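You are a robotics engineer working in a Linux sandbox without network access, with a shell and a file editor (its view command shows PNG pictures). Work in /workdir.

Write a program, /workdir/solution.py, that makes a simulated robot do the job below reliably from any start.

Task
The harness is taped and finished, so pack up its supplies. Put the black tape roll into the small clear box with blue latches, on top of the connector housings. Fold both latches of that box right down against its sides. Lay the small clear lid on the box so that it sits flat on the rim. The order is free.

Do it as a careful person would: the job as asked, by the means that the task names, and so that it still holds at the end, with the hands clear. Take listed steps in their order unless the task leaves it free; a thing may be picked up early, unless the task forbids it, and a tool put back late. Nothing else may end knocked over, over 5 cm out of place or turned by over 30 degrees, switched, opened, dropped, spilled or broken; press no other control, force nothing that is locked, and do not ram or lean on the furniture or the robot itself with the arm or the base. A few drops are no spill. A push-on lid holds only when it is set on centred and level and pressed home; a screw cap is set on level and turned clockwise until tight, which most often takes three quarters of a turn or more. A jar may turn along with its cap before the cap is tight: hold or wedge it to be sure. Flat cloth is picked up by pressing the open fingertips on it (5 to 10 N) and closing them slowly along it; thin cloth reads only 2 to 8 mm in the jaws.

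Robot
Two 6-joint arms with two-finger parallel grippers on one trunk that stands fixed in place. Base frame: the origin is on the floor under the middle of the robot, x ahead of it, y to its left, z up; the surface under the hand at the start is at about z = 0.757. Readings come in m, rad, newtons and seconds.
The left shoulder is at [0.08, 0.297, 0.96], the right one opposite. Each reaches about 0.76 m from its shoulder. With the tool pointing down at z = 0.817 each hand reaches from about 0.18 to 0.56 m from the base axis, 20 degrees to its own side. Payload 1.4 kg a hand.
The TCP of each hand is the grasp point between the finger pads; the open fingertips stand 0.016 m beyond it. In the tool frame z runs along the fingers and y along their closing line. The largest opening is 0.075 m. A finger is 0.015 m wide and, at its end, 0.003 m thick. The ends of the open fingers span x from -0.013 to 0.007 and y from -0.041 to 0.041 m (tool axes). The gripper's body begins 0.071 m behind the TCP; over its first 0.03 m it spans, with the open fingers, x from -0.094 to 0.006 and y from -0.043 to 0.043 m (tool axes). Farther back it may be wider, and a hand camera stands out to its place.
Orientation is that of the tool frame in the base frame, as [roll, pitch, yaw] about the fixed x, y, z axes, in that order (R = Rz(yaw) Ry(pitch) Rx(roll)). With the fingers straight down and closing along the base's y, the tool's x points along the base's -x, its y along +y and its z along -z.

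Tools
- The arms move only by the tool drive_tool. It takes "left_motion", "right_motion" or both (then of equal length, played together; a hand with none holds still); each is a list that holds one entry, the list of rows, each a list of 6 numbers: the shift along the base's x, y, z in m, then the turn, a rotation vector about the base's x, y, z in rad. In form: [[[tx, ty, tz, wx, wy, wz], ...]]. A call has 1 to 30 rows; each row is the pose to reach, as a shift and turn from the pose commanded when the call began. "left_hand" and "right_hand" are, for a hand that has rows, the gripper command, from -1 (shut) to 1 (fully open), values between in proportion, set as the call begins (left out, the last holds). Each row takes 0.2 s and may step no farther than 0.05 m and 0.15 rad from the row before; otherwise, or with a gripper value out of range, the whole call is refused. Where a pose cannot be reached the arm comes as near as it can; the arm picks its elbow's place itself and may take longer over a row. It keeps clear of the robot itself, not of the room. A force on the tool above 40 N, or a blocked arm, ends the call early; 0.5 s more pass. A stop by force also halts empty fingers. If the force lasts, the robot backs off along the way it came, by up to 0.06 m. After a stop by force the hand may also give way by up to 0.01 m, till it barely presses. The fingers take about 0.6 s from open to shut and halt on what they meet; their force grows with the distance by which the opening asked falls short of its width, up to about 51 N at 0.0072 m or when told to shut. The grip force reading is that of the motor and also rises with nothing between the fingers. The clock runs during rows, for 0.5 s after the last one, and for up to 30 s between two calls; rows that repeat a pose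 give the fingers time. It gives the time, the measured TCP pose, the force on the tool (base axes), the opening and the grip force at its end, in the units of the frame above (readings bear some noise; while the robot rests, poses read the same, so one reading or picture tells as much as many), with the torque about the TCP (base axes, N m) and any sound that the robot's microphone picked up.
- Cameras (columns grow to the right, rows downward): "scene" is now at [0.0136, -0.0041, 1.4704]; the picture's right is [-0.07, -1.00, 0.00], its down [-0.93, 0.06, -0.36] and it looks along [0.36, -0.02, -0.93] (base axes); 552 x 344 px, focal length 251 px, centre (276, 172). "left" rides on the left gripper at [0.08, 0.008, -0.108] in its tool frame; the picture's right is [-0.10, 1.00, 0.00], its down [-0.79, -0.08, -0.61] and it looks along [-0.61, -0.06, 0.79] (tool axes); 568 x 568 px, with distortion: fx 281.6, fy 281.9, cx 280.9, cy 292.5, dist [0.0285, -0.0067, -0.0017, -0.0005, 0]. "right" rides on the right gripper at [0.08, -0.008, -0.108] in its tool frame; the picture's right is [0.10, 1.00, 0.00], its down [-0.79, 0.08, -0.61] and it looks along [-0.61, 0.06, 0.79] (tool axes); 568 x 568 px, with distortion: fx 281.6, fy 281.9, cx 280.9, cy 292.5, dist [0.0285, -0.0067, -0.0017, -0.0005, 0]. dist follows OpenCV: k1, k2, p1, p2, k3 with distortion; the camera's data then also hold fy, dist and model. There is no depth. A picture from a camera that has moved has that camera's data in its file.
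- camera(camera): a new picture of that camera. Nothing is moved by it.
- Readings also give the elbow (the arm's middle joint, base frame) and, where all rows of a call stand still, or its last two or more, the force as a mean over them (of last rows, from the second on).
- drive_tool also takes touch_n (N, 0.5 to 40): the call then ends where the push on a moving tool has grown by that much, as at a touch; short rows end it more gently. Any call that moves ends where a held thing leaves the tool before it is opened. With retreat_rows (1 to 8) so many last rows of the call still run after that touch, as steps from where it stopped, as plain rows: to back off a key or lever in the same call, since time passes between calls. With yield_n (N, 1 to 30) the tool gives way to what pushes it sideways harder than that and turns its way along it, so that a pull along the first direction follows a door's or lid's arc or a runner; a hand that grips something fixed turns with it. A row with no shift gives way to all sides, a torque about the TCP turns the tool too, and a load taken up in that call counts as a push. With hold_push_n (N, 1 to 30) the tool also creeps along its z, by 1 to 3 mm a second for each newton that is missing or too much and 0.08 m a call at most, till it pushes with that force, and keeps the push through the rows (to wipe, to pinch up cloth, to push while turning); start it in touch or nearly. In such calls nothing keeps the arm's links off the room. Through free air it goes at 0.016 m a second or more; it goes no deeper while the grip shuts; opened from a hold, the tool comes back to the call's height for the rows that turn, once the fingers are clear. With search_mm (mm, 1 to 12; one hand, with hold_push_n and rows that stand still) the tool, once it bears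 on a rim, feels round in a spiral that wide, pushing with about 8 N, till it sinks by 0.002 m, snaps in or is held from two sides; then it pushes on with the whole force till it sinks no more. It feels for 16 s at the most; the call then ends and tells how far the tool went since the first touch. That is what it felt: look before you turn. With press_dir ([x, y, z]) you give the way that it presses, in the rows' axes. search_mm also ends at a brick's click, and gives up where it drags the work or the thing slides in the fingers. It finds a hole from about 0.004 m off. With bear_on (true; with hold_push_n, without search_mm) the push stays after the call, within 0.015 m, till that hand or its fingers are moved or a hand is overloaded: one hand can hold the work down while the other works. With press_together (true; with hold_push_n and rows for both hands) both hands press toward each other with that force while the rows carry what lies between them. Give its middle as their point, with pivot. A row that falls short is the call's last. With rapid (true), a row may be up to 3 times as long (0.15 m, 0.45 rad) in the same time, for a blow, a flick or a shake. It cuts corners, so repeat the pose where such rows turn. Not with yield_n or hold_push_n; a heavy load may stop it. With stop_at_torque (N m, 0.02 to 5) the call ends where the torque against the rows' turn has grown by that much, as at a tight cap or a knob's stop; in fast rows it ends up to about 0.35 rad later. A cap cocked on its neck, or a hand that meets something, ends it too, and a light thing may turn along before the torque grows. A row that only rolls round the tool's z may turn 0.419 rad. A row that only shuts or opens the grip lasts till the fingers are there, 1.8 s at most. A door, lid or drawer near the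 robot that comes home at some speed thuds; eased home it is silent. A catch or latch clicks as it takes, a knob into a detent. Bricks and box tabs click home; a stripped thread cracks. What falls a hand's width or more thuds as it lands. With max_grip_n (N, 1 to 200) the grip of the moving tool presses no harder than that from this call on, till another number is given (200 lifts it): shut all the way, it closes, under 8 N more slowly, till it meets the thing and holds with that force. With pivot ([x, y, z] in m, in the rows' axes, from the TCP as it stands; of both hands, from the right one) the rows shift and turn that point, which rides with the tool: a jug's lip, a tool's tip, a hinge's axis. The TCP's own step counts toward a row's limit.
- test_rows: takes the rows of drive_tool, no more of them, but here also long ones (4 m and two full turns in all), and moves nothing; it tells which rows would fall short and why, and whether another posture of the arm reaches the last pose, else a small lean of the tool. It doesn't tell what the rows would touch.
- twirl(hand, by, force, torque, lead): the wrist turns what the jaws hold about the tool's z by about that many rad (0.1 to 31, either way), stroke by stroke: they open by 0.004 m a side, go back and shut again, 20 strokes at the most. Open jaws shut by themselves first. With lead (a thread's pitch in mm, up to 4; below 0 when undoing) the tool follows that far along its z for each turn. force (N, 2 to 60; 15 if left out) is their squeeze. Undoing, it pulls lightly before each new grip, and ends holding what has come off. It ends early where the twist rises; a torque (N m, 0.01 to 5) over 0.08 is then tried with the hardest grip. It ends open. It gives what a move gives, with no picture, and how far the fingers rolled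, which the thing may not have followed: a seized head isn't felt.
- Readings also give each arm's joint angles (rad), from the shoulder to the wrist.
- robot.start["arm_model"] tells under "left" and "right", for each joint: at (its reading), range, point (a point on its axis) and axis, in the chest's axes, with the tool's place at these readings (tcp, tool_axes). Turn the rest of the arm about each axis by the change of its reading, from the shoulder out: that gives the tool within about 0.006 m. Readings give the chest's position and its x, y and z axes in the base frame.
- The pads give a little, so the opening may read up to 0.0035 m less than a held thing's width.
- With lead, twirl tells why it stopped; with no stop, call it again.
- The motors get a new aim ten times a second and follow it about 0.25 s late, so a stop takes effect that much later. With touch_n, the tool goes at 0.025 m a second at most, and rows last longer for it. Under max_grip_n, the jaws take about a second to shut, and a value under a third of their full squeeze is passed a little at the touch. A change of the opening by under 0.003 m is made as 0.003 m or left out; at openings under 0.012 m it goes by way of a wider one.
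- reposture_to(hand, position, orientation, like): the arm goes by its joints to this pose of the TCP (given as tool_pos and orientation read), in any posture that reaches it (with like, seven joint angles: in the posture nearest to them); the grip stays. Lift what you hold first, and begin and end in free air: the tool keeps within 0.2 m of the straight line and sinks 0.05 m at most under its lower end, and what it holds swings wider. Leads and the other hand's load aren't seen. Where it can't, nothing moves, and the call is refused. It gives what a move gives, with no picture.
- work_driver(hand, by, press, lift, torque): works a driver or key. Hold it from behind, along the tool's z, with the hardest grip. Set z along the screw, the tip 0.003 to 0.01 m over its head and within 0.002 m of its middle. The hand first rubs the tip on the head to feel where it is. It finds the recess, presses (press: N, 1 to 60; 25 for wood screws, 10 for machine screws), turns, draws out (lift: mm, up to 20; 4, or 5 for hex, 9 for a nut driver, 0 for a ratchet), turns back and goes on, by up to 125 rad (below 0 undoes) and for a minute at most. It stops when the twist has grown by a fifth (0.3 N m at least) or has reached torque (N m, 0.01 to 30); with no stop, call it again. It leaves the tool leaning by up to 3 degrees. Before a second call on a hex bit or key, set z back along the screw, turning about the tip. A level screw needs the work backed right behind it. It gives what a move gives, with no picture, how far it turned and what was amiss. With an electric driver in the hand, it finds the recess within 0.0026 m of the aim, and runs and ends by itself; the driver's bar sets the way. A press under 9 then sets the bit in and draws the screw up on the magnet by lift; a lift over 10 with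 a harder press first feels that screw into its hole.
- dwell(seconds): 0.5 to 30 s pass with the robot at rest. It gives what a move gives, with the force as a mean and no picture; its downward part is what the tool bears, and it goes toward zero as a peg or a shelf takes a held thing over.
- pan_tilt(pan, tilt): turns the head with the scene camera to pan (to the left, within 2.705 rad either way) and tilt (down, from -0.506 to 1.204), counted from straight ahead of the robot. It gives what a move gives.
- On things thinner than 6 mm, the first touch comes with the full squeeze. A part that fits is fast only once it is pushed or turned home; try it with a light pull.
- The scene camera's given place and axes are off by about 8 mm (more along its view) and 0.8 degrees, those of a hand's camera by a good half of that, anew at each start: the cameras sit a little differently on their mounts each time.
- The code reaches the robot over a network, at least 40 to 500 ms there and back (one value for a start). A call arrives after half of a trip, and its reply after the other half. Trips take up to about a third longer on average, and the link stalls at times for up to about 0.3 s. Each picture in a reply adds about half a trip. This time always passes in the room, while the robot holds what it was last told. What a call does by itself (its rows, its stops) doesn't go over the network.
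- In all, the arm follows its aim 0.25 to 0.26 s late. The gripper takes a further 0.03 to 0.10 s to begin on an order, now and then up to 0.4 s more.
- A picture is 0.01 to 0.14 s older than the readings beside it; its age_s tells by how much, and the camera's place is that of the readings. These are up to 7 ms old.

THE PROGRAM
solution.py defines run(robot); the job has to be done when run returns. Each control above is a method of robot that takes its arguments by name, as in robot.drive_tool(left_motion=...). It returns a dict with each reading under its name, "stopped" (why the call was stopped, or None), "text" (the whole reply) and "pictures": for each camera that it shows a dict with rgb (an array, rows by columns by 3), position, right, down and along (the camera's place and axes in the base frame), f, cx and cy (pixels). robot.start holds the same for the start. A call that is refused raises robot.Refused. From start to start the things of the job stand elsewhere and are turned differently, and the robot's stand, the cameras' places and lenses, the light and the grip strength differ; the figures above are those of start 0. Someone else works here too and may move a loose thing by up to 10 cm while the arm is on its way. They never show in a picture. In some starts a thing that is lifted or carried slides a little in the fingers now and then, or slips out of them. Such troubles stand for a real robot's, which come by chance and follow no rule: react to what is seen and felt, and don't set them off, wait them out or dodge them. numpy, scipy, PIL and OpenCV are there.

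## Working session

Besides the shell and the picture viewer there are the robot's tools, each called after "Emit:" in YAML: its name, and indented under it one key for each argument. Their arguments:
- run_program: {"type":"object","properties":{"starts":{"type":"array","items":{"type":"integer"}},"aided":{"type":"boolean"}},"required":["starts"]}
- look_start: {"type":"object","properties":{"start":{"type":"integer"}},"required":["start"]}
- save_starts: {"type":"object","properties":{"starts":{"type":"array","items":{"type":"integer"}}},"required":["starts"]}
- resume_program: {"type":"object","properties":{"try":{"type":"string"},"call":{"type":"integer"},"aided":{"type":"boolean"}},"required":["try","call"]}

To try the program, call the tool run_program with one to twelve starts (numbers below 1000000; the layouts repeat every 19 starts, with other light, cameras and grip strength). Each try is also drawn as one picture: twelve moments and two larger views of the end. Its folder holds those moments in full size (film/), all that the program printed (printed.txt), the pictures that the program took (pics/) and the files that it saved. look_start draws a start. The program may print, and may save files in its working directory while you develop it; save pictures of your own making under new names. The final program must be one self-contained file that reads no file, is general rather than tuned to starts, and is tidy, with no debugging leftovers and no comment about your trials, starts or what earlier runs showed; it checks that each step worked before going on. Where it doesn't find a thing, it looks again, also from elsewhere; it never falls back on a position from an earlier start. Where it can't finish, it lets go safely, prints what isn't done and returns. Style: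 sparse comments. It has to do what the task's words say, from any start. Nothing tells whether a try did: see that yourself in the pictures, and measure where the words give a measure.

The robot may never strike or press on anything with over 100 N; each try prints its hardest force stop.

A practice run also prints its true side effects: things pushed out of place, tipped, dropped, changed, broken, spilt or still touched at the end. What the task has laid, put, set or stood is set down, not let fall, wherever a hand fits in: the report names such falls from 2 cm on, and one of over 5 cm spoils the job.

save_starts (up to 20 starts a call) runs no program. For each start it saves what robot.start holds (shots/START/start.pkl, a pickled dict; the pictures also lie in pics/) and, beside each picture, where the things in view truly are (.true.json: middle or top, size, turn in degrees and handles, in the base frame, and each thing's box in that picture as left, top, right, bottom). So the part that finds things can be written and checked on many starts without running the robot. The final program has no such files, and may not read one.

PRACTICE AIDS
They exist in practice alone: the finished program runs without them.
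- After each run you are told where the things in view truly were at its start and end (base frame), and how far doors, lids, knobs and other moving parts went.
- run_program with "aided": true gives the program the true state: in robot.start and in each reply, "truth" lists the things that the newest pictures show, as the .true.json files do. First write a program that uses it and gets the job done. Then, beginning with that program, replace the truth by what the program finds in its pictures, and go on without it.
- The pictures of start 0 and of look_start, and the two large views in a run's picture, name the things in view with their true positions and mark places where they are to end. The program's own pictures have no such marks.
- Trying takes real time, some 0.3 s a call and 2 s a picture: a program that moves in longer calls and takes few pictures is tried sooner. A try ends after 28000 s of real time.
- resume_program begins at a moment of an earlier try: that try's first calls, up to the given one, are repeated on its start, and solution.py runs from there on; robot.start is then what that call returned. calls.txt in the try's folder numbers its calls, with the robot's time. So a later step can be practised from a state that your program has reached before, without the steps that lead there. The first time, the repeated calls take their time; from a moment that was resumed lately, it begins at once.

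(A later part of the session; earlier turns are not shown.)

View /workdir/dev/a.png

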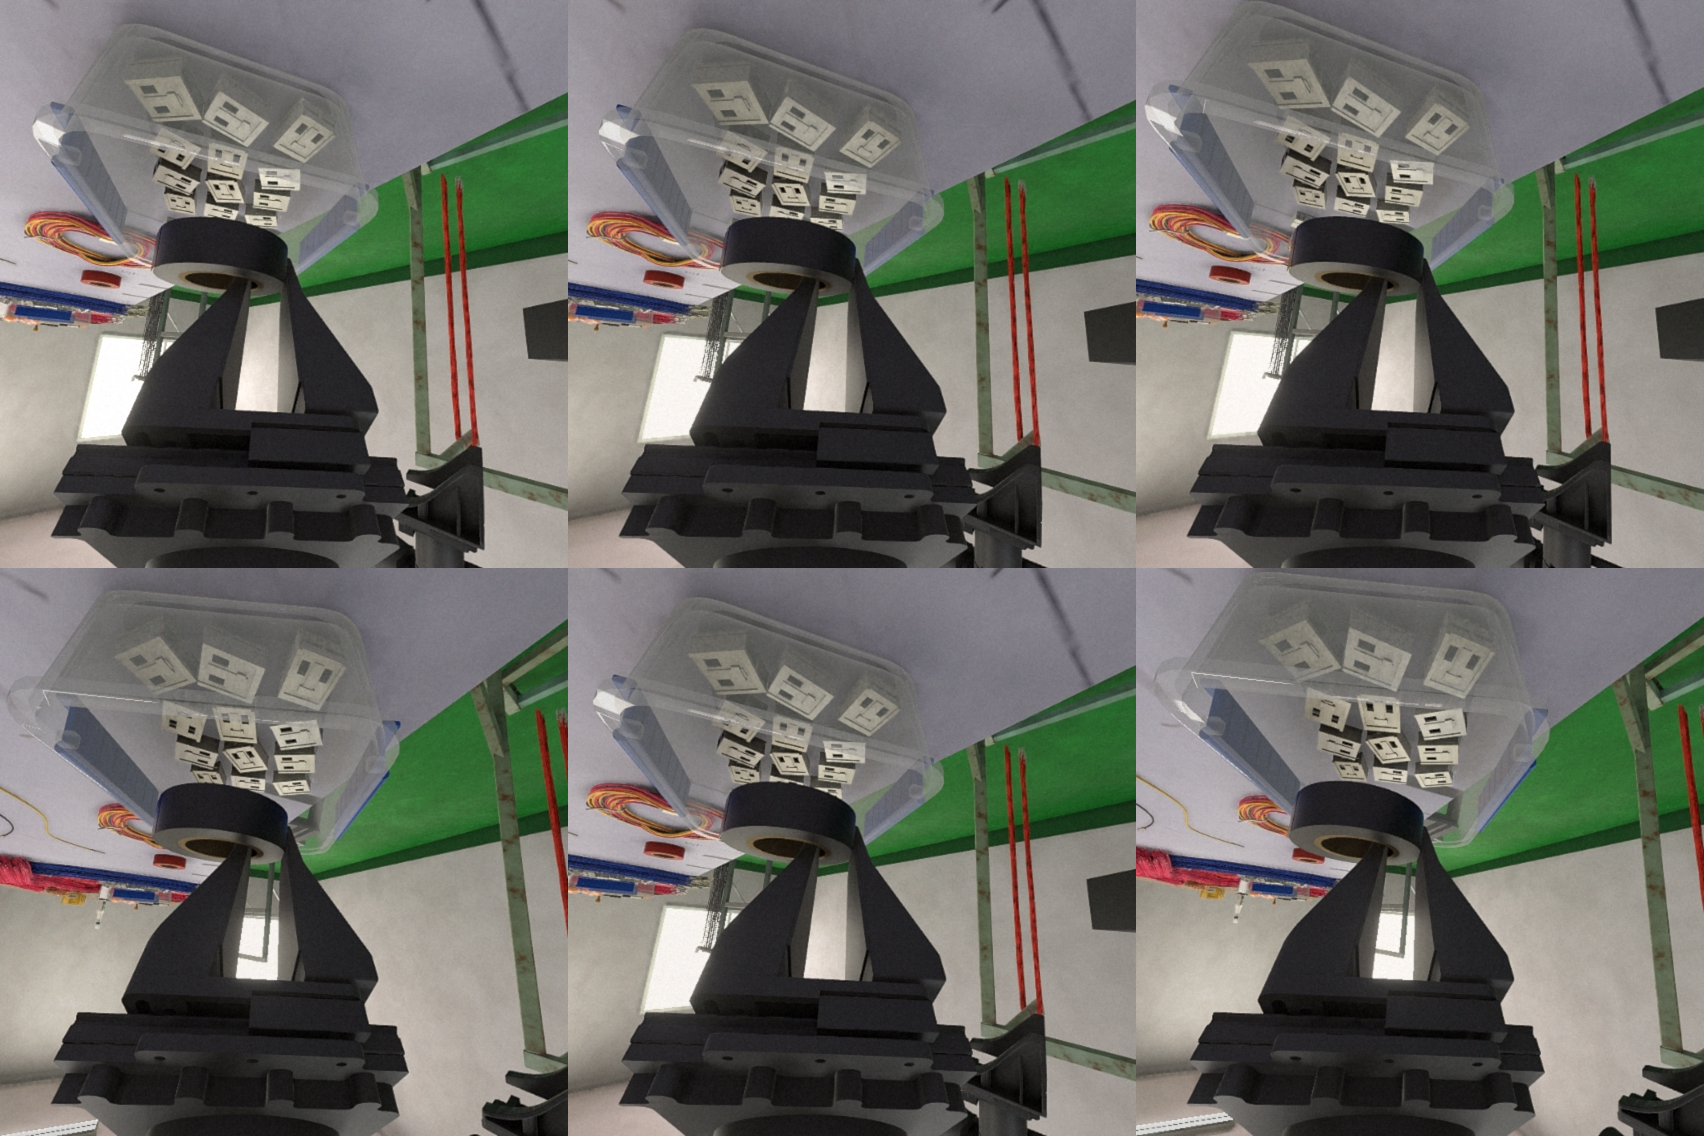

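```bash
cd /workdir && cat dev/load.py; echo ------; cat dev/t86.py; echo -----; cat dev/x_common.py; echo ----; cat dev/x12.py; echo; cat runs/065_start343/pics/310_right.json; sed -n 290,312p runs/065_start343/calls.txt | cut -c1-200
```

```text
import sys,pickle,glob,time
exec(''.join(open(f).read() for f in sorted(glob.glob('/workdir/src/[a-z]_*.py')))+open('/workdir/dev/x_common.py').read())
sys.path.insert(0,'/workdir/dev');from mont import mont
np.set_printoptions(precision=1,suppress=True,linewidth=190)
def load_run(f):
    D=pickle.load(open(f,'rb'));ch={h:Chain(D['model']['arm_model'][h],np.array(D['model']['chest position'])) for h in HANDS}
    for h,a in zip(HANDS,D['arms']):ch[h].error=np.r_[a[0],np.zeros(len(ERROR_MEAN)-len(a[0]))]
    return D,ch,undump_views(D['views'],ch)
def bgr(v): return cv2.cvtColor(v.rgb if hasattr(v,'rgb') else v,cv2.COLOR_RGB2BGR)
def load_cal(s):
    D,ch,V=load_run(f'/workdir/cal/{s}.pkl');b=Box(None,0);b.__dict__.update(D['box']);return D,ch,V[:-1],V[-1],b
def topview(views,centre,reach,step,gain=170):
    im,cnt=blend(views,relative,grid(centre,reach,step));return np.ascontiguousarray(np.clip(im*gain,0,255).astype(np.uint8)[::-1,::-1,::-1])
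def toppx(p,centre,reach,step):
    n=round(reach/step);return (int(round(n-(p[1]-centre[1])/step)),int(round(n-(p[0]-centre[0])/step)))
def true_place(D,box,name):
    T=D['truth'];b=T['small parts box'];off=box.centre-np.r_[b['centre'][:2],b['foot_top_z'][0]]
    t=T[name];return np.r_[t['centre'][:2]+off[:2],D['table']],t
def crop(v,p,r=60,k=2.5):
    u,w=v.project(p);
    if not(0<u<v.rgb.shape[1] and 0<w<v.rgb.shape[0]):return None
    M=np.array([[k,0,k*(r-u)],[0,k,k*(r-w)]]);return cv2.warpAffine(bgr(v),M,(int(2*r*k),)*2,flags=cv2.INTER_CUBIC)
def load_seen(run,*names):
    out=[]
    for n in names:
        if not os.path.exists(f'/workdir/runs/{run}/{n}_seen.pkl'): continue
        D=pickle.load(open(f'/workdir/runs/{run}/{n}.pkl','rb'));ch={h:Chain(D['model']['arm_model'][h],np.array(D['model']['chest position'])) for h in HANDS}
        for h,a in zip(HANDS,D['arms']):ch[h].error=a[0]
        for label,v,T,S in pickle.load(open(f'/workdir/runs/{run}/{n}_seen.pkl','rb')):
            O={}
            for k,c in (('box',Box),('tape',Tape),('lid',Lid)):
                if k in S: O[k]=c.__new__(c);O[k].__dict__.update(S[k]);O[k].on_box=S[k].get('on_box',S[k].get('box'))
            out.append((label,undump_views([v],ch)[0],T,O,D))
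    return out
def true_lid(T,box):
    b,t=T['small parts box'],T['small box lid'];c=np.array(t['centre'])-[0,0,0.01]-np.r_[b['centre'][:2],b['foot_top_z'][0]]+box.centre
    return Lid(c,np.radians(t['yaw']))
def draw_lid(im,v,l,col):
    for h in (0,LID_HEIGHT):
        P=l.centre+np.array([[1,1,1],[-1,1,1],[-1,-1,1],[1,-1,1]])*np.r_[LID_HALF,h]@l.axes.T
        cv2.polylines(im,[np.round(v.project(P)*8).astype(np.int32)],True,col,1,cv2.LINE_AA,3)
def draw_box(im,v,b,col):
    for s in (0,1):
        uv=v.project(b.latch(s));uv=uv[uv[:,0]>-5000]
        if len(uv)>2: cv2.polylines(im,[cv2.convexHull(np.round(uv*8).astype(np.int32))],True,col,1,cv2.LINE_AA,3)
def true_box(T,D,like):
    b=T['small parts box'];TRUTH.update(T)
    return Box(np.r_[b['centre'][:2],D['table0']]+D['off'],like.yaw+wrap(np.radians(b['yaw'])-like.yaw,np.pi),like.scale,np.radians(true_folds(like)))
def onbox(sel=slice(None)):
    L=pickle.load(open('/workdir/dev/onbox.pkl','rb'))
    for i in (range(len(L))[sel] if isinstance(sel,slice) else sel):
        run,n=L[i]
        S=[s for s in load_seen(run,'obs%d'%n) if s[0]=='obs']
        V=[s[1] for s in S];T=S[-1][2];D=S[0][4]
        box=Box(None,0);box.__dict__.update(D['job']['box'][1])
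        tl=true_lid(T,box);tl.on_box=True;tl.centre[2]=box.rim()[2]
        tl.axes=rot((box.yaw+wrap(np.radians(T['small box lid']['yaw']-T['small parts box']['yaw']),np.pi))*Z)
        yield '%d %s/%d'%(i,run[1:3]+'_'+run[9:],n),V,box,tl,D
def lid_err(l,tl): return np.r_[((l.centre-tl.centre)@tl.axes)[:2]*1e3,np.degrees(wrap(heading(l.axes[:,0])-heading(tl.axes[:,0]),np.pi))]
------
exec(open('/workdir/dev/load.py').read())
W=1/np.repeat([0.0015,0.0007],3)
def extra(o,name):
    j=o['J'][:,:6]
    if name=='none': return np.zeros((6,0)),[]
    if name=='scale': return j*(o['q']-[0,0.3,1.6,0.8,1.57,0]),[0.02]*6
    if name=='harm': return np.c_[j*np.sin(o['q']),j*np.cos(o['q'])],[0.02]*12
    if name=='harm2': return np.c_[j*np.sin(2*o['q']),j*np.cos(2*o['q'])],[0.02]*12
    if name=='tanh': return j*np.tanh(o['g']/0.1),[0.01]*6
    if name=='links': return np.r_[np.zeros((3,3)),unit(np.diff(o['pts'][1:5],axis=0)).T],[0.01]*3
def fit(L,name):
    A=np.concatenate([np.c_[o['J'],extra(o,name)[0]]*W[:,None] for o in L]);b=np.concatenate([o['res']*W for o in L])
    sp=np.r_[ERROR_SPREAD,extra(L[0],name)[1]]
    x=np.linalg.solve(A.T@A+np.diag(sp**-2.),A.T@b)
    return x,((b-A@x).reshape(-1,6)/W)
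if __name__=='__main__':
  for f in sorted(glob.glob('/workdir/dev/ba_0*.pkl')):
    O=pickle.load(open(f,'rb'))
    for arm in HANDS:
        L=[o for o in O if o['arm']==arm and o['good']>25]
        r0=np.array([o['res'] for o in L])
        s='%s %s n %d raw %.1f/%.1f'%(f[-16:-4],arm[0],len(L),1e3*r0[:,:3].std(0).mean(),1e3*r0[:,3:].std(0).mean())
        for name in ('none','scale','harm','harm2','tanh','links'):
            x,r=fit(L,name); s+=' %s %.2f/%.2f'%(name,1e3*r[:,:3].std(),1e3*r[:,3:].std())
        print(s)
  for f in ('062_start221','054_start202'):
    O=pickle.load(open('/workdir/dev/ba_%s.pkl'%f,'rb'))
    L=[o for o in O if o['arm']=='right' and o['good']>10]; x,r=fit(L,'none')
    for o,rr in zip(L,r):
        if o['q'][2]<1.1: print(o['i'],o['good'],(o['q']*100).round(),(o['res']*1e3).round(),(rr*1e3).round(1))
    print(x*1e3)
-----


# ---- dev helpers
import pickle, time, os
np.set_printoptions(precision=4, suppress=True, linewidth=170)
TRUTH = {}
_call = Rig.call
def _logged(self, control, **a):
    r = _call(self, control, **a)
    for t in r.get('truth', []) or []:
        TRUTH[t['name']] = t
    self.last = r
    self.lastF = {**getattr(self, 'lastF', {}), **{h: r[h + '_force'] for h in HANDS if h + '_force' in r}}
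    self.ncalls = getattr(self, 'ncalls', 0) + 1
    if r.get('stopped'): print('   STOPPED', control, r['stopped'])
    for l in r.get('text', '').split('\n'):
        if l.strip() and not l.startswith(('left_', 'right_', 'time', 'chest', 'head pan', 'left joints allow', 'right joints allow')) and control != 'camera': print('   TEXT', self.ncalls, l[:260])
    return r
Rig.call = _logged
def seed_truth(robot):
    for t in robot.start.get('truth', []) or []: TRUTH[t['name']] = t
def tr(*ns):
    return ' | '.join(k[:11] + ' ' + ' '.join(str(t[f]) for f in (('now',) if 'now' in t else ('centre', 'yaw', 'tilt', 'foot_top_z')) if f in t) for n in ns for k, t in TRUTH.items() if n in k)
def save_state(rig, name, **extra):
    pickle.dump(dict(arms=[(a.chain.error, a.aim, a.slack) for a in rig.arms], model=MODEL[0], truth=TRUTH, **extra), open(name, 'wb'))
MODEL = [None]
def load_state(robot, name):
    D = pickle.load(open(name, 'rb'))
    for k, v in D['model'].items(): robot.start.setdefault(k, v)
    rig = Rig(robot)
    for a, (e, aim, s) in zip(rig.arms, D['arms']): a.chain.error, a.aim, a.slack = np.r_[e, np.zeros(len(ERROR_MEAN) - len(e))], aim, s
    TRUTH.update(D['truth']); MODEL[0] = D['model']
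    return rig, D
def _nm(c): return None if c is None else ('left' if c.points[0][1] > 0 else 'right')
def dump_views(views):
    return [dict(v.__dict__, chain=_nm(v.chain), cache={}, postures=[(_nm(c), q, w) for c, q, w in v.postures]) for v in views]
def undump_views(L, chains):
    out = []
    for d in L:
        v = View.__new__(View); v.load = (); v.__dict__.update(d); v.chain = chains.get(d['chain']); v.cache = {}
        if 'postures' in d: v.postures = [(chains[c], q, w) for c, q, w in d['postures']]
        else: v.postures = [(c, v.q if c is v.chain else c.solve(np.array([0.2, 0.5 * sg, 1.0]), tool(0.5 * sg)), 0.075) for c, sg in zip(chains.values(), (1, -1))]
        out.append(v)
    return out
def resume(robot):
    """Job at the end of the saved survey of this start."""
    S = robot.__dict__.get('S', -1)
    if S < 0:
        T = {t['name']: t for t in robot.start['truth']}
        c = np.array(T['small parts box']['centre'])
        S = min(range(19), key=lambda s: np.linalg.norm(np.array(CENTRES[s]) - c[:2]))
    rig, D = load_state(robot, f'/workdir/cal/{S}.pkl')
    for a in rig.arms:
        if a.astray(): a.aim = a.read
    job = Job(robot); job.rig, job.arms, job.table = rig, rig.arms, D['table']
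    job.views = undump_views(D['views'], {a.name: a.chain for a in rig.arms})[:-1]
    job.survey = lambda: setattr(job, 'surveyed', job.views) or job.views
    global LOG
    L, LOG = LOG, lambda *a: None
    job.observe(); LOG = L
    b = TRUTH['small parts box']; OFF[:] = job.box.centre - np.r_[b['centre'][:2], b['foot_top_z'][0]]
    TABLE0[0] = b['foot_top_z'][0]
    print('start', S)
    return job
OFF = np.zeros(3)
QUIET = [False]
def true_folds(box):
    L = [TRUTH[n + ' latch of the small parts box'] for n in ('left', 'right')]
    if (np.array(L[0]['pivot']) - L[1]['pivot']) @ box.out(0) < 0: L = L[::-1]
    return np.array([180 - l['now'] for l in L])
def box_err(box):
    b = TRUTH['small parts box']
    return 'err %.0f %.0f %.1f' % (*(box.centre - OFF - b['centre'])[:2] * 1e3, np.degrees(wrap(box.yaw - np.radians(b['yaw']), np.pi)))
def rel(name):
    b, t = TRUTH['small parts box'], TRUTH[name]
    d = (np.array(t['centre']) - b['centre']) @ rot(np.radians(b['yaw']) * Z) * 1e3
    return '%s %.0f %.0f z %.0f yaw %.0f tilt %s' % (name[-4:], d[0], d[1], 1e3 * (t['centre'][2] - TABLE0[0]), wrap(t['yaw'] - b['yaw'], 180), t['tilt'])
TABLE0 = [0]
SEEN = []
FELT = []
def plain(o):
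    return {k: bool(v) if k == 'box' else v for k, v in o.__dict__.items()}
def keep(label, view, job):
    import copy
    SEEN.append((label, dump_views([view])[0], copy.deepcopy({k: v for k, v in TRUTH.items() if 'housing' not in k}), {k: copy.deepcopy(plain(getattr(job, k))) for k in ('box', 'tape', 'lid') if getattr(job, k)}))
def LOG(label, job, a=None, b=None):
    if label == 'eased':
        print('eased %.0f %.1f;' % (a[0] * 1e3, a[1] * 1e3), end=' '); return
    if isinstance(a, View): keep(label, a, job)
    t = TRUTH['small parts box']
    if label == 'observe':
        n = job.nobs = getattr(job, 'nobs', -1) + 1
        if not TABLE0[0] and b:
            OFF[:] = b.centre - np.r_[t['centre'][:2], t['foot_top_z'][0]]; TABLE0[0] = t['foot_top_z'][0]
        for v in a: keep('obs', v, job)
        if b: print('obs%d %d %s folds %.0f %.0f true %.0f %.0f agree %s box %.0f %.0f %.0f' % (n, len(a), box_err(b), *np.degrees(b.folded), *true_folds(b), b.agreement(a)[1].round(2), *np.array(t['centre'][:2]) * 1e3, t['yaw']))
        else: snapshot(job, 'obs%d' % n)
        return
    if label == 'observed':
        c = np.array(TRUTH['insulating tape']['centre']) + OFF; T = TRUTH['small box lid']; d = np.array(T['centre']) + OFF
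        print('  tape', job.tape and '%s %.2f' % (((job.tape.top - c) * 1e3).round(), job.tape.agreement(a)), 'lid', job.lid and '%s %.1f %s' % (((job.lid.centre - d) * 1e3).round(), np.degrees(wrap(heading(job.lid.axes[:, 0]) - np.radians(T['yaw']), np.pi)), '%.2f %.2f' % (job.lid.nearby(a, 0.002, 0.01)[0], job.lid.contrast(a))), '| true', rel('insulating tape'), rel('small box lid'))
        snapshot(job, 'obs%d' % job.nobs)
        return
    if label == 'check':
        print('chk %s folds %.0f %.0f true %.0f %.0f agree %s box %.0f %.0f %.0f' % (box_err(b), *np.degrees(b.folded), *true_folds(b), b.agreement([a], True)[1].round(2), *np.array(t['centre'][:2]) * 1e3, t['yaw']))
        return
    if label == 'tape':
        c = np.array(TRUTH['insulating tape']['centre']) + OFF
        print('tape', *[x and (((x.top - c) * 1e3).round(), round(float(x.agreement([a])), 3)) for x in (b, job.tape)], rel('insulating tape'))
        return
    if label == 'lid':
        T = TRUTH['small box lid']; c = np.array(T['centre']) + OFF
        print('lid', round(b[0], 2), *[x and (((x.centre - c) * 1e3).round(), round(float(np.degrees(wrap(x.yaw - np.radians(T['yaw']), np.pi / 2))), 1)) for x in (b[1], job.lid)])
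        return
    if QUIET[0] and label.split()[0] in ('press', 'pinched', 'took', 'held', 'tilted'):
        print(label[6:] + ';' if label[1] == 'r' else '%s %s w %.1f;' % (label, a.name[0], a.width * 1e3), end=' '); return
    keep(label, a.look(True), job); t = TRUTH['small parts box']
    s = ''
    if b is not None:
        p, R = a.pose; d = (p + R @ TIP - job.box.hinge(b)) * 1e3
        s = 'tip %.0f %.0f folds %s' % (d @ job.box.out(b), d[2], true_folds(job.box).round())
    elif label in ('grasped', 'lowered', 'over', 'hooked', 'drawn', 'home', 'released'):
        s = 'tipz %.1f ' % (1e3 * (a.tip[2] - job.table)) + rel('small box lid' if job.packed else 'insulating tape')
    print('%-8s %s %s w %.1f F %s | box %s %s tilt %s' % (label, a.name[0], s, a.width * 1e3, np.round(job.rig.lastF.get(a.name, 0)), t['centre'][:2], t['yaw'], t['tilt']))
def snapshot(job, name):
    d = {k: (type(v).__name__, plain(v)) if isinstance(v, (Box, Tape, Lid)) else v for k, v in job.__dict__.items() if k in ('box', 'home', 'tape', 'lid', 'table', 'packed', 'flat')}
    save_state(job.rig, name + '.pkl', job=d, off=OFF, table0=TABLE0[0], S=getattr(job, 'S', None), tester=job.tester and [c.cell_contents for c in job.tester.__closure__])
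    if SEEN: pickle.dump(SEEN, open(name + '_seen.pkl', 'wb')); SEEN.clear()
    print('SNAPSHOT', name, 'after', job.rig.ncalls, 'calls')
def restore(robot, path):
    rig, D = load_state(robot, path)
    job = Job(robot); job.rig, job.arms = rig, rig.arms
    for k, v in D['job'].items():
        if isinstance(v, tuple):
            o = globals()[v[0]].__new__(globals()[v[0]]); o.__dict__.update(v[1]); v = o
        setattr(job, k, v)
    if job.lid: job.lid = Lid(job.lid.centre, heading(job.lid.axes[:, 0]), job.box if job.lid.__dict__.get('box', job.lid.__dict__.get('on_box')) else None)
    job.tester = find_tester([], job.table, [slab(0)])
    for c, v in zip(job.tester.__closure__, D['tester']): c.cell_contents = v
    job.surveyed = [None]; job.nobs = 10
    OFF[:] = D['off']; TABLE0[0] = D['table0']
    return job
CENTRES = [[0.461, 0.145], [0.495, 0.202], [0.495, 0.106], [0.545, 0.105], [0.507, 0.088], [0.528, 0.022], [0.508, -0.075], [0.582, -0.033], [0.567, 0.039], [0.505, 0.004], [0.448, 0.125], [0.446, 0.063], [0.529, 0.042], [0.5, 0.105], [0.578, 0.053], [0.519, 0.046], [0.492, 0.118], [0.477, 0.028], [0.514, -0.105]]
----


def run(robot):
    import io, contextlib, traceback
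    seed_truth(robot); MODEL[0] = {k: robot.start[k] for k in ('arm_model', 'chest position')}; QUIET[0] = True
    job = Job(robot)
    with open('log.txt', 'w') as log, contextlib.redirect_stdout(log):
        try: job.work()
        except Exception: print('Setback CRASH', traceback.format_exc())
    print([l[l.index('Setback') + 9:].strip()[:70] for l in open('log.txt') if 'Setback' in l], [u[0] for u in job.undone()], rel('small box lid'))

{"position": [0.4478, 0.0578, 0.8846], "right": [-0.9897, 0.0764, -0.1211], "down": [-0.107, 0.1661, 0.9803], "along": [0.095, 0.9831, -0.1562], "f": 281.6, "cx": 280.9, "cy": 292.5, "fy": 281.9, "dist": [0.0285, -0.0067, -0.0017, -0.0005, 0], "model": "radial", "age_s": 0.022}290 575.0 s drive_tool
291 575.3 s camera
292 579.1 s drive_tool
293 579.3 s camera
294 583.7 s drive_tool
295 584.1 s camera
296 588.4 s drive_tool
297 592.2 s drive_tool
298 592.4 s camera
299 595.0 s drive_tool
300 595.2 s camera
301 596.8 s drive_tool
302 598.1 s drive_tool
303 601.4 s drive_tool
304 601.6 s camera
305 603.9 s drive_tool
306 604.1 s camera
307 611.2 s drive_tool
308 613.9 s drive_tool
309 614.1 s camera
310 616.8 s drive_tool
311 617.0 s camera
312 620.2 s drive_tool
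```

```bash
cd /workdir && cat src/h_rig.py; cat src/g_things.py
```

```text
# ---------------------------------------------------------------- moving the arms

STICTION = np.array([0.004, 0.014, 0.008, 0.005, 0.004, 0.006])  # rad by which each joint trails its aim
ROW_SHIFT, ROW_TURN, WIDEST = 0.04, 0.12, 0.075
NO_LOAD = np.zeros((0, 4))


class Setback(Exception):
    """A step that did not go as planned."""


def apart(a, b):
    """Distance and angle between two poses."""
    return np.linalg.norm(a[0] - b[0]), np.linalg.norm(rotvec(a[1] @ b[1].T))


def between(a, b, share):
    return a[0] + share * (b[0] - a[0]), rot(share * rotvec(b[1] @ a[1].T)) @ a[1]


def line(a, b, step):
    distance, angle = apart(a, b)
    n = int(max(1, np.ceil(distance / step), np.ceil(angle / (ROW_TURN * min(1, 0.3 + step / ROW_SHIFT)))))
    return [between(a, b, (i + 1) / n) for i in range(n)]


def joint_path(route, step):
    return np.concatenate([np.linspace(a, b, 2 + int(np.abs(b - a).max() / step)) for a, b in zip(route, route[1:])])


def tip_of(pose):
    return pose[0] + pose[1] @ TIP


def opening(width):
    return 2 * width / WIDEST - 1


def fell_short(reply):
    for distance, angle in re.findall(r"short by ([\d.]+) m and ([\d.]+) rad", reply["text"]):
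        if float(distance) > 0.01 or float(angle) > 0.08:
            return "out of reach"
    return None


class Arm:
    """One arm. Its methods take and give true poses; `read` and `aim` are poses as the motors have them."""

    def __init__(self, rig, name):
        start = rig.robot.start
        self.rig, self.name, self.side = rig, name, 1 if name == "left" else -1
        self.chain = Chain(start["arm_model"][name], np.array(start["chest position"]))
        self.q, self.slack = np.array(start[name + "_joint angles"])[JOINTS], np.zeros(6)
        self.update(start)
        self.aim = self.read
        self.load = NO_LOAD  # balls in the tool frame
        self.shunned = []  # postures in which a step went wrong
        self.rest = self.joints_for((np.array([0.2, 0.5 * self.side, 1.0]), tool(0.5 * self.side)))

    def update(self, reply):
        if self.name + "_tool_pos" not in reply:
            return
        q = np.array(reply[self.name + "_joint angles"])[JOINTS]
        self.slack = np.where(np.abs(q - self.q) > 0.0015, np.sign(q - self.q), self.slack)
        self.q = q
        self.read = (np.array(reply[self.name + "_tool_pos"]),
                     Rotation.from_euler("xyz", reply[self.name + "_orientation"]).as_matrix())
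        self.width = reply[self.name + "_width"]

    @property
    def pose(self):
        return self.chain.carry(self.q, self.slack, *self.read)[:2]

    @property
    def tip(self):
        return tip_of(self.pose)

    def joints_for(self, pose):
        q = self.chain.reading(*pose)
        if self.chain.room(q) < -0.03:
            raise Setback(f"a pose is out of the {self.name} arm's reach")
        return q

    def aimed_joints(self):
        q = self.chain.solve(*self.aim)
        return self.q if np.isnan(q).any() else q

    def drive(self, aims, grip=None, **options):
        """Run through aims."""
        aims = list(aims)
        if grip is not None:
            options[self.name + "_hand"] = float(grip)
        while aims:
            p, R = self.aim
            n = next((i for i, aim in enumerate(aims[:30]) if apart(aim, self.aim)[1] > 1.4), 30)
            part, aims = aims[:n], aims[n:]
            rows = [np.r_[a[0] - p, rotvec(a[1] @ R.T)].tolist() for a in part]
            reply = self.rig.call("drive_tool", **{self.name + "_motion": [rows]}, **options)
            self.aim = part[-1]
            if reason := reply["stopped"] or fell_short(reply):
                self.aim = self.read
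                if "left the tool" not in reason:
                    raise Setback(f"the {self.name} arm did not get through: {reason}")
                if len(self.load):
                    self.load = NO_LOAD
                    raise Setback(f"a thing slipped from the {self.name} hand")
                aims = line(self.aim, part[-1], 0.003) + aims  # a latch that gives way feels like a loss

    def astray(self):
        distance, angle = apart(self.aim, self.read)
        return distance > 0.018 or angle > 0.06

    def glide(self, *goals, pace=1.0, grip=None):
        """Move the aim through joint angles along straight lines of the joints."""
        aims, last = [], self.aim
        path = self.chain.frames(joint_path([self.aimed_joints(), *goals], 0.02 * pace))
        for i, aim in enumerate(zip(*path[:2])):
            distance, angle = apart(aim, last)
            if i == len(path[0]) - 1 or distance > 0.7 * pace * ROW_SHIFT or angle > 0.7 * pace * ROW_TURN:
                aims += line(last, aim, ROW_SHIFT)
                last = aim
        self.drive(aims + [last], grip)

    def balls(self, q):
        centres, radii = arm_balls(self.chain, q, self.width)
        p, R = self.chain.frames(q + self.chain.bend(q))[:2]
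        load = (p + self.chain.error[FOOT_SHIFT])[..., None, :] + self.load[:, :3] @ np.swapaxes(R, -1, -2)
        return np.concatenate([load, centres], -2), np.r_[self.load[:, 3], radii]

    def clearance(self, q, blocks):
        other, balls = self.rig.other(self), self.balls(q)
        return np.min([block_gap(some(balls, slice(-UPPER_ARM)), blocks), own_gap(balls),
                       gap(balls, other.balls(other.q)), gap(balls, other.balls(other.aimed_joints()))], axis=0)

    def travel(self, goal, blocks, grip=None):
        """Go to read joint angles, rising and swinging aside to keep clear of the blocks and the other arm."""
        if self.astray():
            self.aim = self.read
        rise, swing = -np.eye(6)[1], self.side * self.chain.axes[0, 2] * np.eye(6)[0]
        exits = [np.array([up * rise]) for up in (0, 0.05, 0.12, 0.25, 0.5)]
        exits += [np.array([0.1 * rise + first * swing, 0.25 * rise + 0.4 * swing]) for first in (0, 0.15)]
        routes = [[self.q, *self.q + first, *via, *goal + last[::-1], goal]
                  for via in ([], [self.rest]) for first in exits for last in exits]
        routes.sort(key=lambda route: np.abs(np.diff(route, axis=0))[:, :3].sum())
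        detours = [[self.q, self.q + first, self.q + first + 0.2 * rise, goal + last + 0.2 * rise, goal]
                   for first, last in self.rig.rng.normal(0, [[0.15], [0.05]], (100, 2, 6))]
        best = -np.inf, None
        for i, route in enumerate(routes + detours, 1):
            path = joint_path(route, 0.03)
            clear, places = self.clearance(path, blocks), self.chain.frames(path)[0]
            need = np.min([clear[k] - 0.003 + 0.25 * np.linalg.norm(places - places[k], axis=1) for k in (0, -1)], 0)
            spare = (clear - np.minimum(need, 0.04)).min()
            if spare > best[0] and self.chain.room(path).min() > min(0, self.chain.room(self.q)) - 0.01:
                best = spare, route
            if best[0] >= (0 if i < len(routes) else -0.01):
                break
        if best[0] < -0.015:
            raise Setback(f"there is no clear way for the {self.name} arm")
        arrival = next((goal - q for q in best[1][::-1] if (q != goal).any()), 0.0)
        self.glide(*best[1][1:-2], *best[1][-2:] + STICTION * np.clip(arrival / 0.02, -1, 1), grip=grip)

    def push(self, q, force, pace=0.25):
        """Aim so that the fingertips, once at joint angles q, push with a force."""
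        self.glide(self.chain.strained(q, force), pace=pace)

    def aims_for(self, poses, step):
        aims, last, q = [], self.aim, self.q
        for pose in poses:
            new = self.joints_for(pose)
            aim = self.chain.frames(new + STICTION * np.clip((new - q) / 0.01, -1, 1))[:2]
            aims += line(last, aim, step)
            last, q = aim, new
        return aims

    def slide(self, *poses, step=0.02, grip=None):
        """Go through poses along straight lines."""
        self.drive(self.aims_for(poses, step), grip)

    def withdraw(self, shift):
        goal = shifted(self.pose, shift)
        if self.chain.room(self.chain.reading(*goal)) < 0:
            self.glide(self.q - 2 * shift[2] * np.eye(6)[1], pace=0.5)
        else:
            self.slide(goal, step=0.01)

    def shut(self, force, width=0.0):
        self.drive([self.aim] * 7, opening(width), max_grip_n=force)

    def open(self, width):
        self.drive([self.aim] * 3, opening(min(width, WIDEST)))

    def relax(self):
        """Take back a push. The robot may have dropped it already, which shows in the hand's following its aim."""
        q, aimed, place = self.q, self.aimed_joints(), self.read[0]
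        strain = place - self.aim[0]
        if np.linalg.norm(strain) > 0.035:
            self.glide(aimed + (q - aimed) * 0.028 / np.linalg.norm(strain), pace=0.25)
            LOG('eased', self, (np.linalg.norm(strain), (self.read[0] - place) @ unit(strain)))
            if (self.read[0] - place) @ unit(strain) > 0.013:
                self.aim = self.read
        self.glide(q, pace=0.25)

    def settle(self, pose, tolerance):
        """Work off what the joints' friction leaves of the way to a pose."""
        goal = self.joints_for(pose)
        for i in range(6):
            distance, angle = apart(self.pose, pose)
            if max(distance, angle / 8) < tolerance * (1 + 0.1 * i * i):
                break
            aimed, miss = self.aimed_joints(), goal - self.q
            way = np.sign(miss) * (np.abs(miss) > 0.0025)
            loose = np.clip(0.7 * STICTION - way * (aimed - self.q), 0, 1.5 * STICTION) * (i < 2)
            aimed = np.clip(aimed + way * (np.abs(miss) + loose), goal - 0.05, goal + 0.05)
            self.drive(line(self.aim, self.chain.frames(aimed)[:2], 0.01))

    def look(self, clear_load=False):
        picture = self.rig.call("camera", camera=self.name)["pictures"][self.name]
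        return View(picture, self.rig.arms, self, () if clear_load else self.load)


class Rig:
    """The robot with its two arms."""

    def __init__(self, robot):
        self.robot, self.rng = robot, np.random.default_rng(0)
        self.arms = self.left, self.right = [Arm(self, name) for name in HANDS]

    def call(self, control, **arguments):
        try:
            reply = getattr(self.robot, control)(**arguments)
        except self.robot.Refused as refusal:
            raise Setback(f"{control} was refused: {refusal}") from refusal
        for arm in self.arms:
            arm.update(reply)
        return reply

    def other(self, arm):
        return self.right if arm is self.left else self.left

    def overview(self):
        return View(self.call("camera", camera="scene")["pictures"]["scene"], self.arms)


# ---------------------------------------------------------------- finding the tape, the lid and what is in the way

TAPE_RADIUS, TAPE_HEIGHT, CORE_RADIUS = 0.03, 0.0185, 0.018
LID_HALF, LID_HEIGHT, LID_RIB = np.array([0.0605, 0.078]), 0.02, 0.005
TESTER_HEIGHT = 0.085


def climb(score, start, steps):
    """The arguments near start at which a score is highest."""
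    simplex = np.r_[[np.zeros(len(steps))], np.eye(len(steps))]
    best = optimize.minimize(lambda x: -score(start + x * steps), simplex[0], method="Nelder-Mead",
                             options=dict(initial_simplex=simplex, xatol=0.03, fatol=1e-4, maxfev=80 * len(steps)))
    return start + best.x * steps


def tan(view):
    c = relative(view)
    return np.clip((c[..., 0] - c[..., 2]) + 0.3 * (c[..., 1] - 0.4), -0.1, 0.5)


def darkness(view):
    return np.clip(0.9 - relative(view).max(2), 0, 0.4)


def brightness(view):
    return relative(view).mean(2)


class Tape:
    """The roll, lying flat: the middle of its top face, and its size."""

    def __init__(self, top, scale=1.0):
        self.top, self.scale = top, scale

    def obstacle(self):
        def distance(points):
            return np.maximum(np.linalg.norm((points - self.top)[..., :2], axis=-1) - TAPE_RADIUS * self.scale,
                              points[..., 2] - self.top[2])

        return distance

    def balls(self):
        middles = [self.top - 0.009 * Z + 0.021 * self.scale * level(k * np.pi / 5) for k in range(10)]
        return np.c_[middles, np.full(10, 0.014)]

    def agreement(self, views):
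        """How clearly the card core stands out from the tape round it."""
        ring = np.array([level(angle) for angle in np.linspace(0, 2 * np.pi, 48, endpoint=False)])
        radii = self.scale * CORE_RADIUS + np.array([-0.0006, 0.0006, -0.0035, 0.0035])
        total = weight = 0
        for view in views:
            on_core, beside = np.vsplit(view.sample(tan, self.top + radii[:, None, None] * ring), 2)
            excess, near = on_core - beside, np.linalg.norm(self.top - view.t) ** -2
            total, weight = total + near * np.nansum(excess, 1), weight + near * np.isfinite(excess).sum(1)
        return np.mean(total / (weight + 0.1 * np.mean(weight) + 1e-9))

    def greyness(self, views):
        """How light the black of the roll looks. Under the lid it is about twice as light."""
        ring = self.top + 0.024 * self.scale * np.array([[level(k * np.pi / 12) for k in range(24)]])
        values = np.array([view.sample(brightness, ring) for view in views])
        return np.percentile(np.r_[0.3, values[np.isfinite(values)]], 25)

    def refined(self, views, steps=(0.002, 0.002, 0.002, 0.03)):
        x = climb(lambda x: Tape(x[:3], x[3]).agreement(views), np.r_[self.top, self.scale], np.array(steps))
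        return Tape(x[:3], x[3])

    def nearby(self, view, reach):
        """The roll as one view has it, within a reach of where it is expected."""
        tops = self.top + grid(np.zeros(3), reach, 0.0015).reshape(-1, 3) @ view.R.T
        best = max((Tape(top, self.scale) for top in tops), key=lambda tape: tape.agreement([view]))
        return best.refined([view], (0.002, 0.002, 0.002, 0))


def spot_tape(views, middle, reach):
    """Rough place of the roll with its top at the height of middle, or None."""
    points = grid(middle, reach, 0.002)
    card, dark = blend(views, tan, points)[0], blend(views, darkness, points)[0]

    def roll(x, y):
        r = np.hypot(x, y)[35:-35, 35:-35]
        wound = (r > 0.023) & (r < 0.029)
        yield card, versus(np.abs(r - CORE_RADIUS) < 0.0025, wound)
        yield dark, 0.5 * wound / wound.sum()

    score, offset, _ = best_match(roll, 0.002, [0])
    return Tape(middle + offset) if score > 0.08 else None


def find_tape(views, table, box, expected):
    """The roll where it is expected, in the box or on the table; or None."""
    if expected and (tape := expected.refined(views, (0.002, 0.002, 0.001, 0))).agreement(views) > 0.05:
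        return tape
    places = (box.centre + (HOUSINGS + TAPE_HEIGHT) * Z, 0.07), (np.r_[0.53, -0.1, table + TAPE_HEIGHT], 0.4)
    found = [tape.refined(views) for place in places if (tape := spot_tape(views, *place))]
    return max((tape for tape in found if tape.agreement(views) > 0.06), default=None,
               key=lambda tape: tape.agreement(views))


def tint(view):
    """The faint green of clear plastic over the table, about 1; NaN where something else is behind it."""
    c = np.log(relative(view) + 0.05)
    red, green, blue = np.moveaxis(cv2.blur(c, (5, 5)), 2, 0)
    plain = (np.abs(red - green) < 0.06) & (np.abs((red + green) / 2 - blue - 0.05) < 0.13) & (green > -0.6)
    return np.where(plain, c @ [-23, 44, -23], np.nan)


class Lid:
    """The lid, lying level: the middle of its underside, its turn, and the box that it lies on, if any."""

    def __init__(self, centre, yaw, box=None):
        self.centre, self.yaw, self.axes, self.box = centre, yaw, rot(yaw * Z), box

    def obstacle(self):
        whole = block(self.centre + LID_HEIGHT / 2 * Z, self.axes, np.r_[LID_HALF, LID_HEIGHT / 2])
        hollow = block(self.centre, self.axes, np.r_[LID_HALF - LID_RIB, np.inf])
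        return lambda points: np.maximum(whole(points), -hollow(points))

    def balls(self):
        places = np.array(list(itertools.product(np.linspace(-1, 1, 5), np.linspace(-1, 1, 6), [1])))
        middles = self.centre + places * np.r_[LID_HALF - 0.008, LID_HEIGHT / 2] @ self.axes.T
        return np.c_[middles, np.full(len(places), 0.014)]

    def steps(self, views, shifts, gap, width):
        """Sums and weights of the fall in tint across the outline, by shift, side and piece of the side.

        Shifts are a millimetre apart. On the box, only the sides that are turned away from a camera stand out.
        """
        outs = np.array([level(self.yaw + k * np.pi / 2) for k in range(4)])
        sides = np.tile(LID_HALF, 2)[:, None] * outs
        across = shifts[0] + (np.arange(len(shifts) + 2 * width + gap - 1) - width - (gap + 1) / 2) / 1000
        along = np.linspace(-0.8, 0.8, 64)[:, None] * np.roll(sides, 1, 0)[:, None]
        total, weight = np.zeros((2, len(shifts), 4, 8))
        for view in views:
            far = ((view.t - self.centre - sides) * outs).sum(1) < 0.01
            edges = self.centre + sides + np.where(far, 0.9 * LID_HEIGHT, np.nan if self.box else 0)[:, None] * Z
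            points = ((edges + across[:, None, None] * outs)[:, :, None] + along).reshape(-1, 64, 3)
            values = view.sample(tint, points) + (view.sample(self.box.blind_spots, points) if self.box else 0)
            patches = np.lib.stride_tricks.sliding_window_view(values.reshape(-1, 4, 8, 8), width, axis=0)
            count = np.isfinite(patches).sum((3, 4))
            means = np.nansum(patches, (3, 4)) / np.where(count > 4 * width, count, np.nan)
            falls = np.clip(means[:len(shifts)] - means[-len(shifts):], -1, 1)
            near = np.linalg.norm(self.centre - view.t) ** -2
            total += near * np.nan_to_num(falls)
            weight += near * np.isfinite(falls)
        return total, weight

    def agreement(self, views, shifts):
        """How sharply the tint ends at the outline, for shifts along each of the two axes."""
        total, weight = ((sums[:, :2] + sums[::-1, 2:]).sum(2) for sums in self.steps(views, shifts, 1, 4))
        return total / (weight + 0.3 * weight.max() + 1e-9)

    def contrast(self, views, pick=min):
        """How clearly the lid stands out along the fainter of its axes, with one of each two opposite sides picked."""
        (total,), (weight,) = self.steps(views, [0], 5, 8)
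        return min(pick([np.median(t[w > 0] / w[w > 0]) for t, w in zip(total[k::2], weight[k::2])
                         if np.count_nonzero(w) > 1], default=0.0) for k in (0, 1))

    def matches(self, other):
        return np.linalg.norm(self.centre - other.centre) < 0.006 and abs(np.sin(self.yaw - other.yaw)) < 0.07

    def nearby(self, views, reach, turn):
        """The score and the place of the lid within a reach and a turn of where it is expected."""
        shifts, found = np.arange(-reach, reach + 0.0005, 0.001), []
        for angle in np.linspace(-turn, turn, 17):
            lid = Lid(self.centre, self.yaw + angle, self.box)
            scores = lid.agreement(views, shifts) - 2 * np.abs(shifts)[:, None] - 0.1 * abs(angle)
            centre = lid.centre + lid.axes[:, :2] @ shifts[scores.argmax(0)]
            found.append((scores.max(0), Lid(centre, lid.yaw, self.box)))
        scores, lid = max(found, key=lambda option: option[0].sum())
        return scores.min(), lid


def spot_lid(views, middle, reach, others):
    """Rough place of the lid with its underside at the height of middle."""
    points = grid(middle + 0.01 * Z, reach, 0.003)
    tinted, count = blend(views, tint, points)
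    seen = (count > 0) & (np.min([distance(points) for distance in others], axis=0) > 0.003)
    around = [cv2.GaussianBlur(image.astype(float), (0, 0), 3) for image in (tinted * seen, seen)]
    detail = np.clip(tinted - around[0] / np.maximum(around[1], 1e-3), -0.6, 0.6) * seen

    def corners(x, y):
        def side(across, along, half):
            beyond, beside = across - half[0], np.abs(along) < 0.8 * half[1]
            return versus(beside & (np.abs(beyond + 0.004) < 0.004), beside & (np.abs(beyond - 0.009) < 0.005))

        for a, b in itertools.product((1, -1), repeat=2):
            yield detail, side(a * x, y, LID_HALF) + side(b * y, x, LID_HALF[::-1])

    _, offset, yaw = best_match(corners, 0.003, np.arange(0, np.pi, 0.05))
    return Lid(middle + offset, yaw)


def seated(box):
    return Lid(box.rim(), box.yaw, box)


def find_lid(views, table, box, others, on_box):
    """The lid, on the box or else on the table; or None."""
    if on_box:
        lid = seated(box).nearby(views, 0.045, 0.48)[1]
    else:
        lid = spot_lid(views, np.r_[0.45, -0.05, table], 0.4, others + [box.obstacle()])
    score, lid = lid.nearby(views, 0.008, 0.08)
    return lid if score > 0.14 and (on_box or score + lid.contrast(views) > 0.42) else None


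def slate(view):
    """Pixels of the dark blue-grey of the tester's case."""
    red, green, blue = np.moveaxis(cv2.GaussianBlur(relative(view), (0, 0), 1.5), 2, 0)
    return (blue < 0.6) & (blue > 1.14 * red) & (green < 1.08 * blue) & (green > 0.75 * blue)


def find_tester(views, table, known):
    """The tester as an obstacle: the hull of the sides that face the robot, where nothing known stands."""
    step, reach, middle = 0.004, 0.44, np.r_[WORK_AREA[:2] + [0.25, -0.1], table]
    points = grid(middle + 0.005 * Z, reach, step)
    free = np.min([distance(points) for distance in known], axis=0) > 0.003
    sides = ndimage.binary_opening((blend(views, slate, points)[0] > 0.55) & free, np.ones((4, 4)))
    labels = ndimage.label(ndimage.binary_dilation(sides, iterations=6))[0] * sides
    taken = np.zeros(sides.shape, np.uint8)
    if sides.any():
        fill_hull(taken, np.argwhere(labels == np.bincount(labels[sides]).argmax())[:, ::-1])
    field = ndimage.distance_transform_edt((taken == 0) | ~free) * step if sides.any() else np.ones(sides.shape)

    def distance(points):
        cells = np.nan_to_num((points[..., :2] - middle[:2] + reach) / step)
        beside = ndimage.map_coordinates(field, np.moveaxis(cells, -1, 0), order=1, cval=1.0)
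        above = points[..., 2] - table - TESTER_HEIGHT
        return np.where(above > 0, np.hypot(beside, above), np.where(beside > 0, beside, above))

    return distance
```

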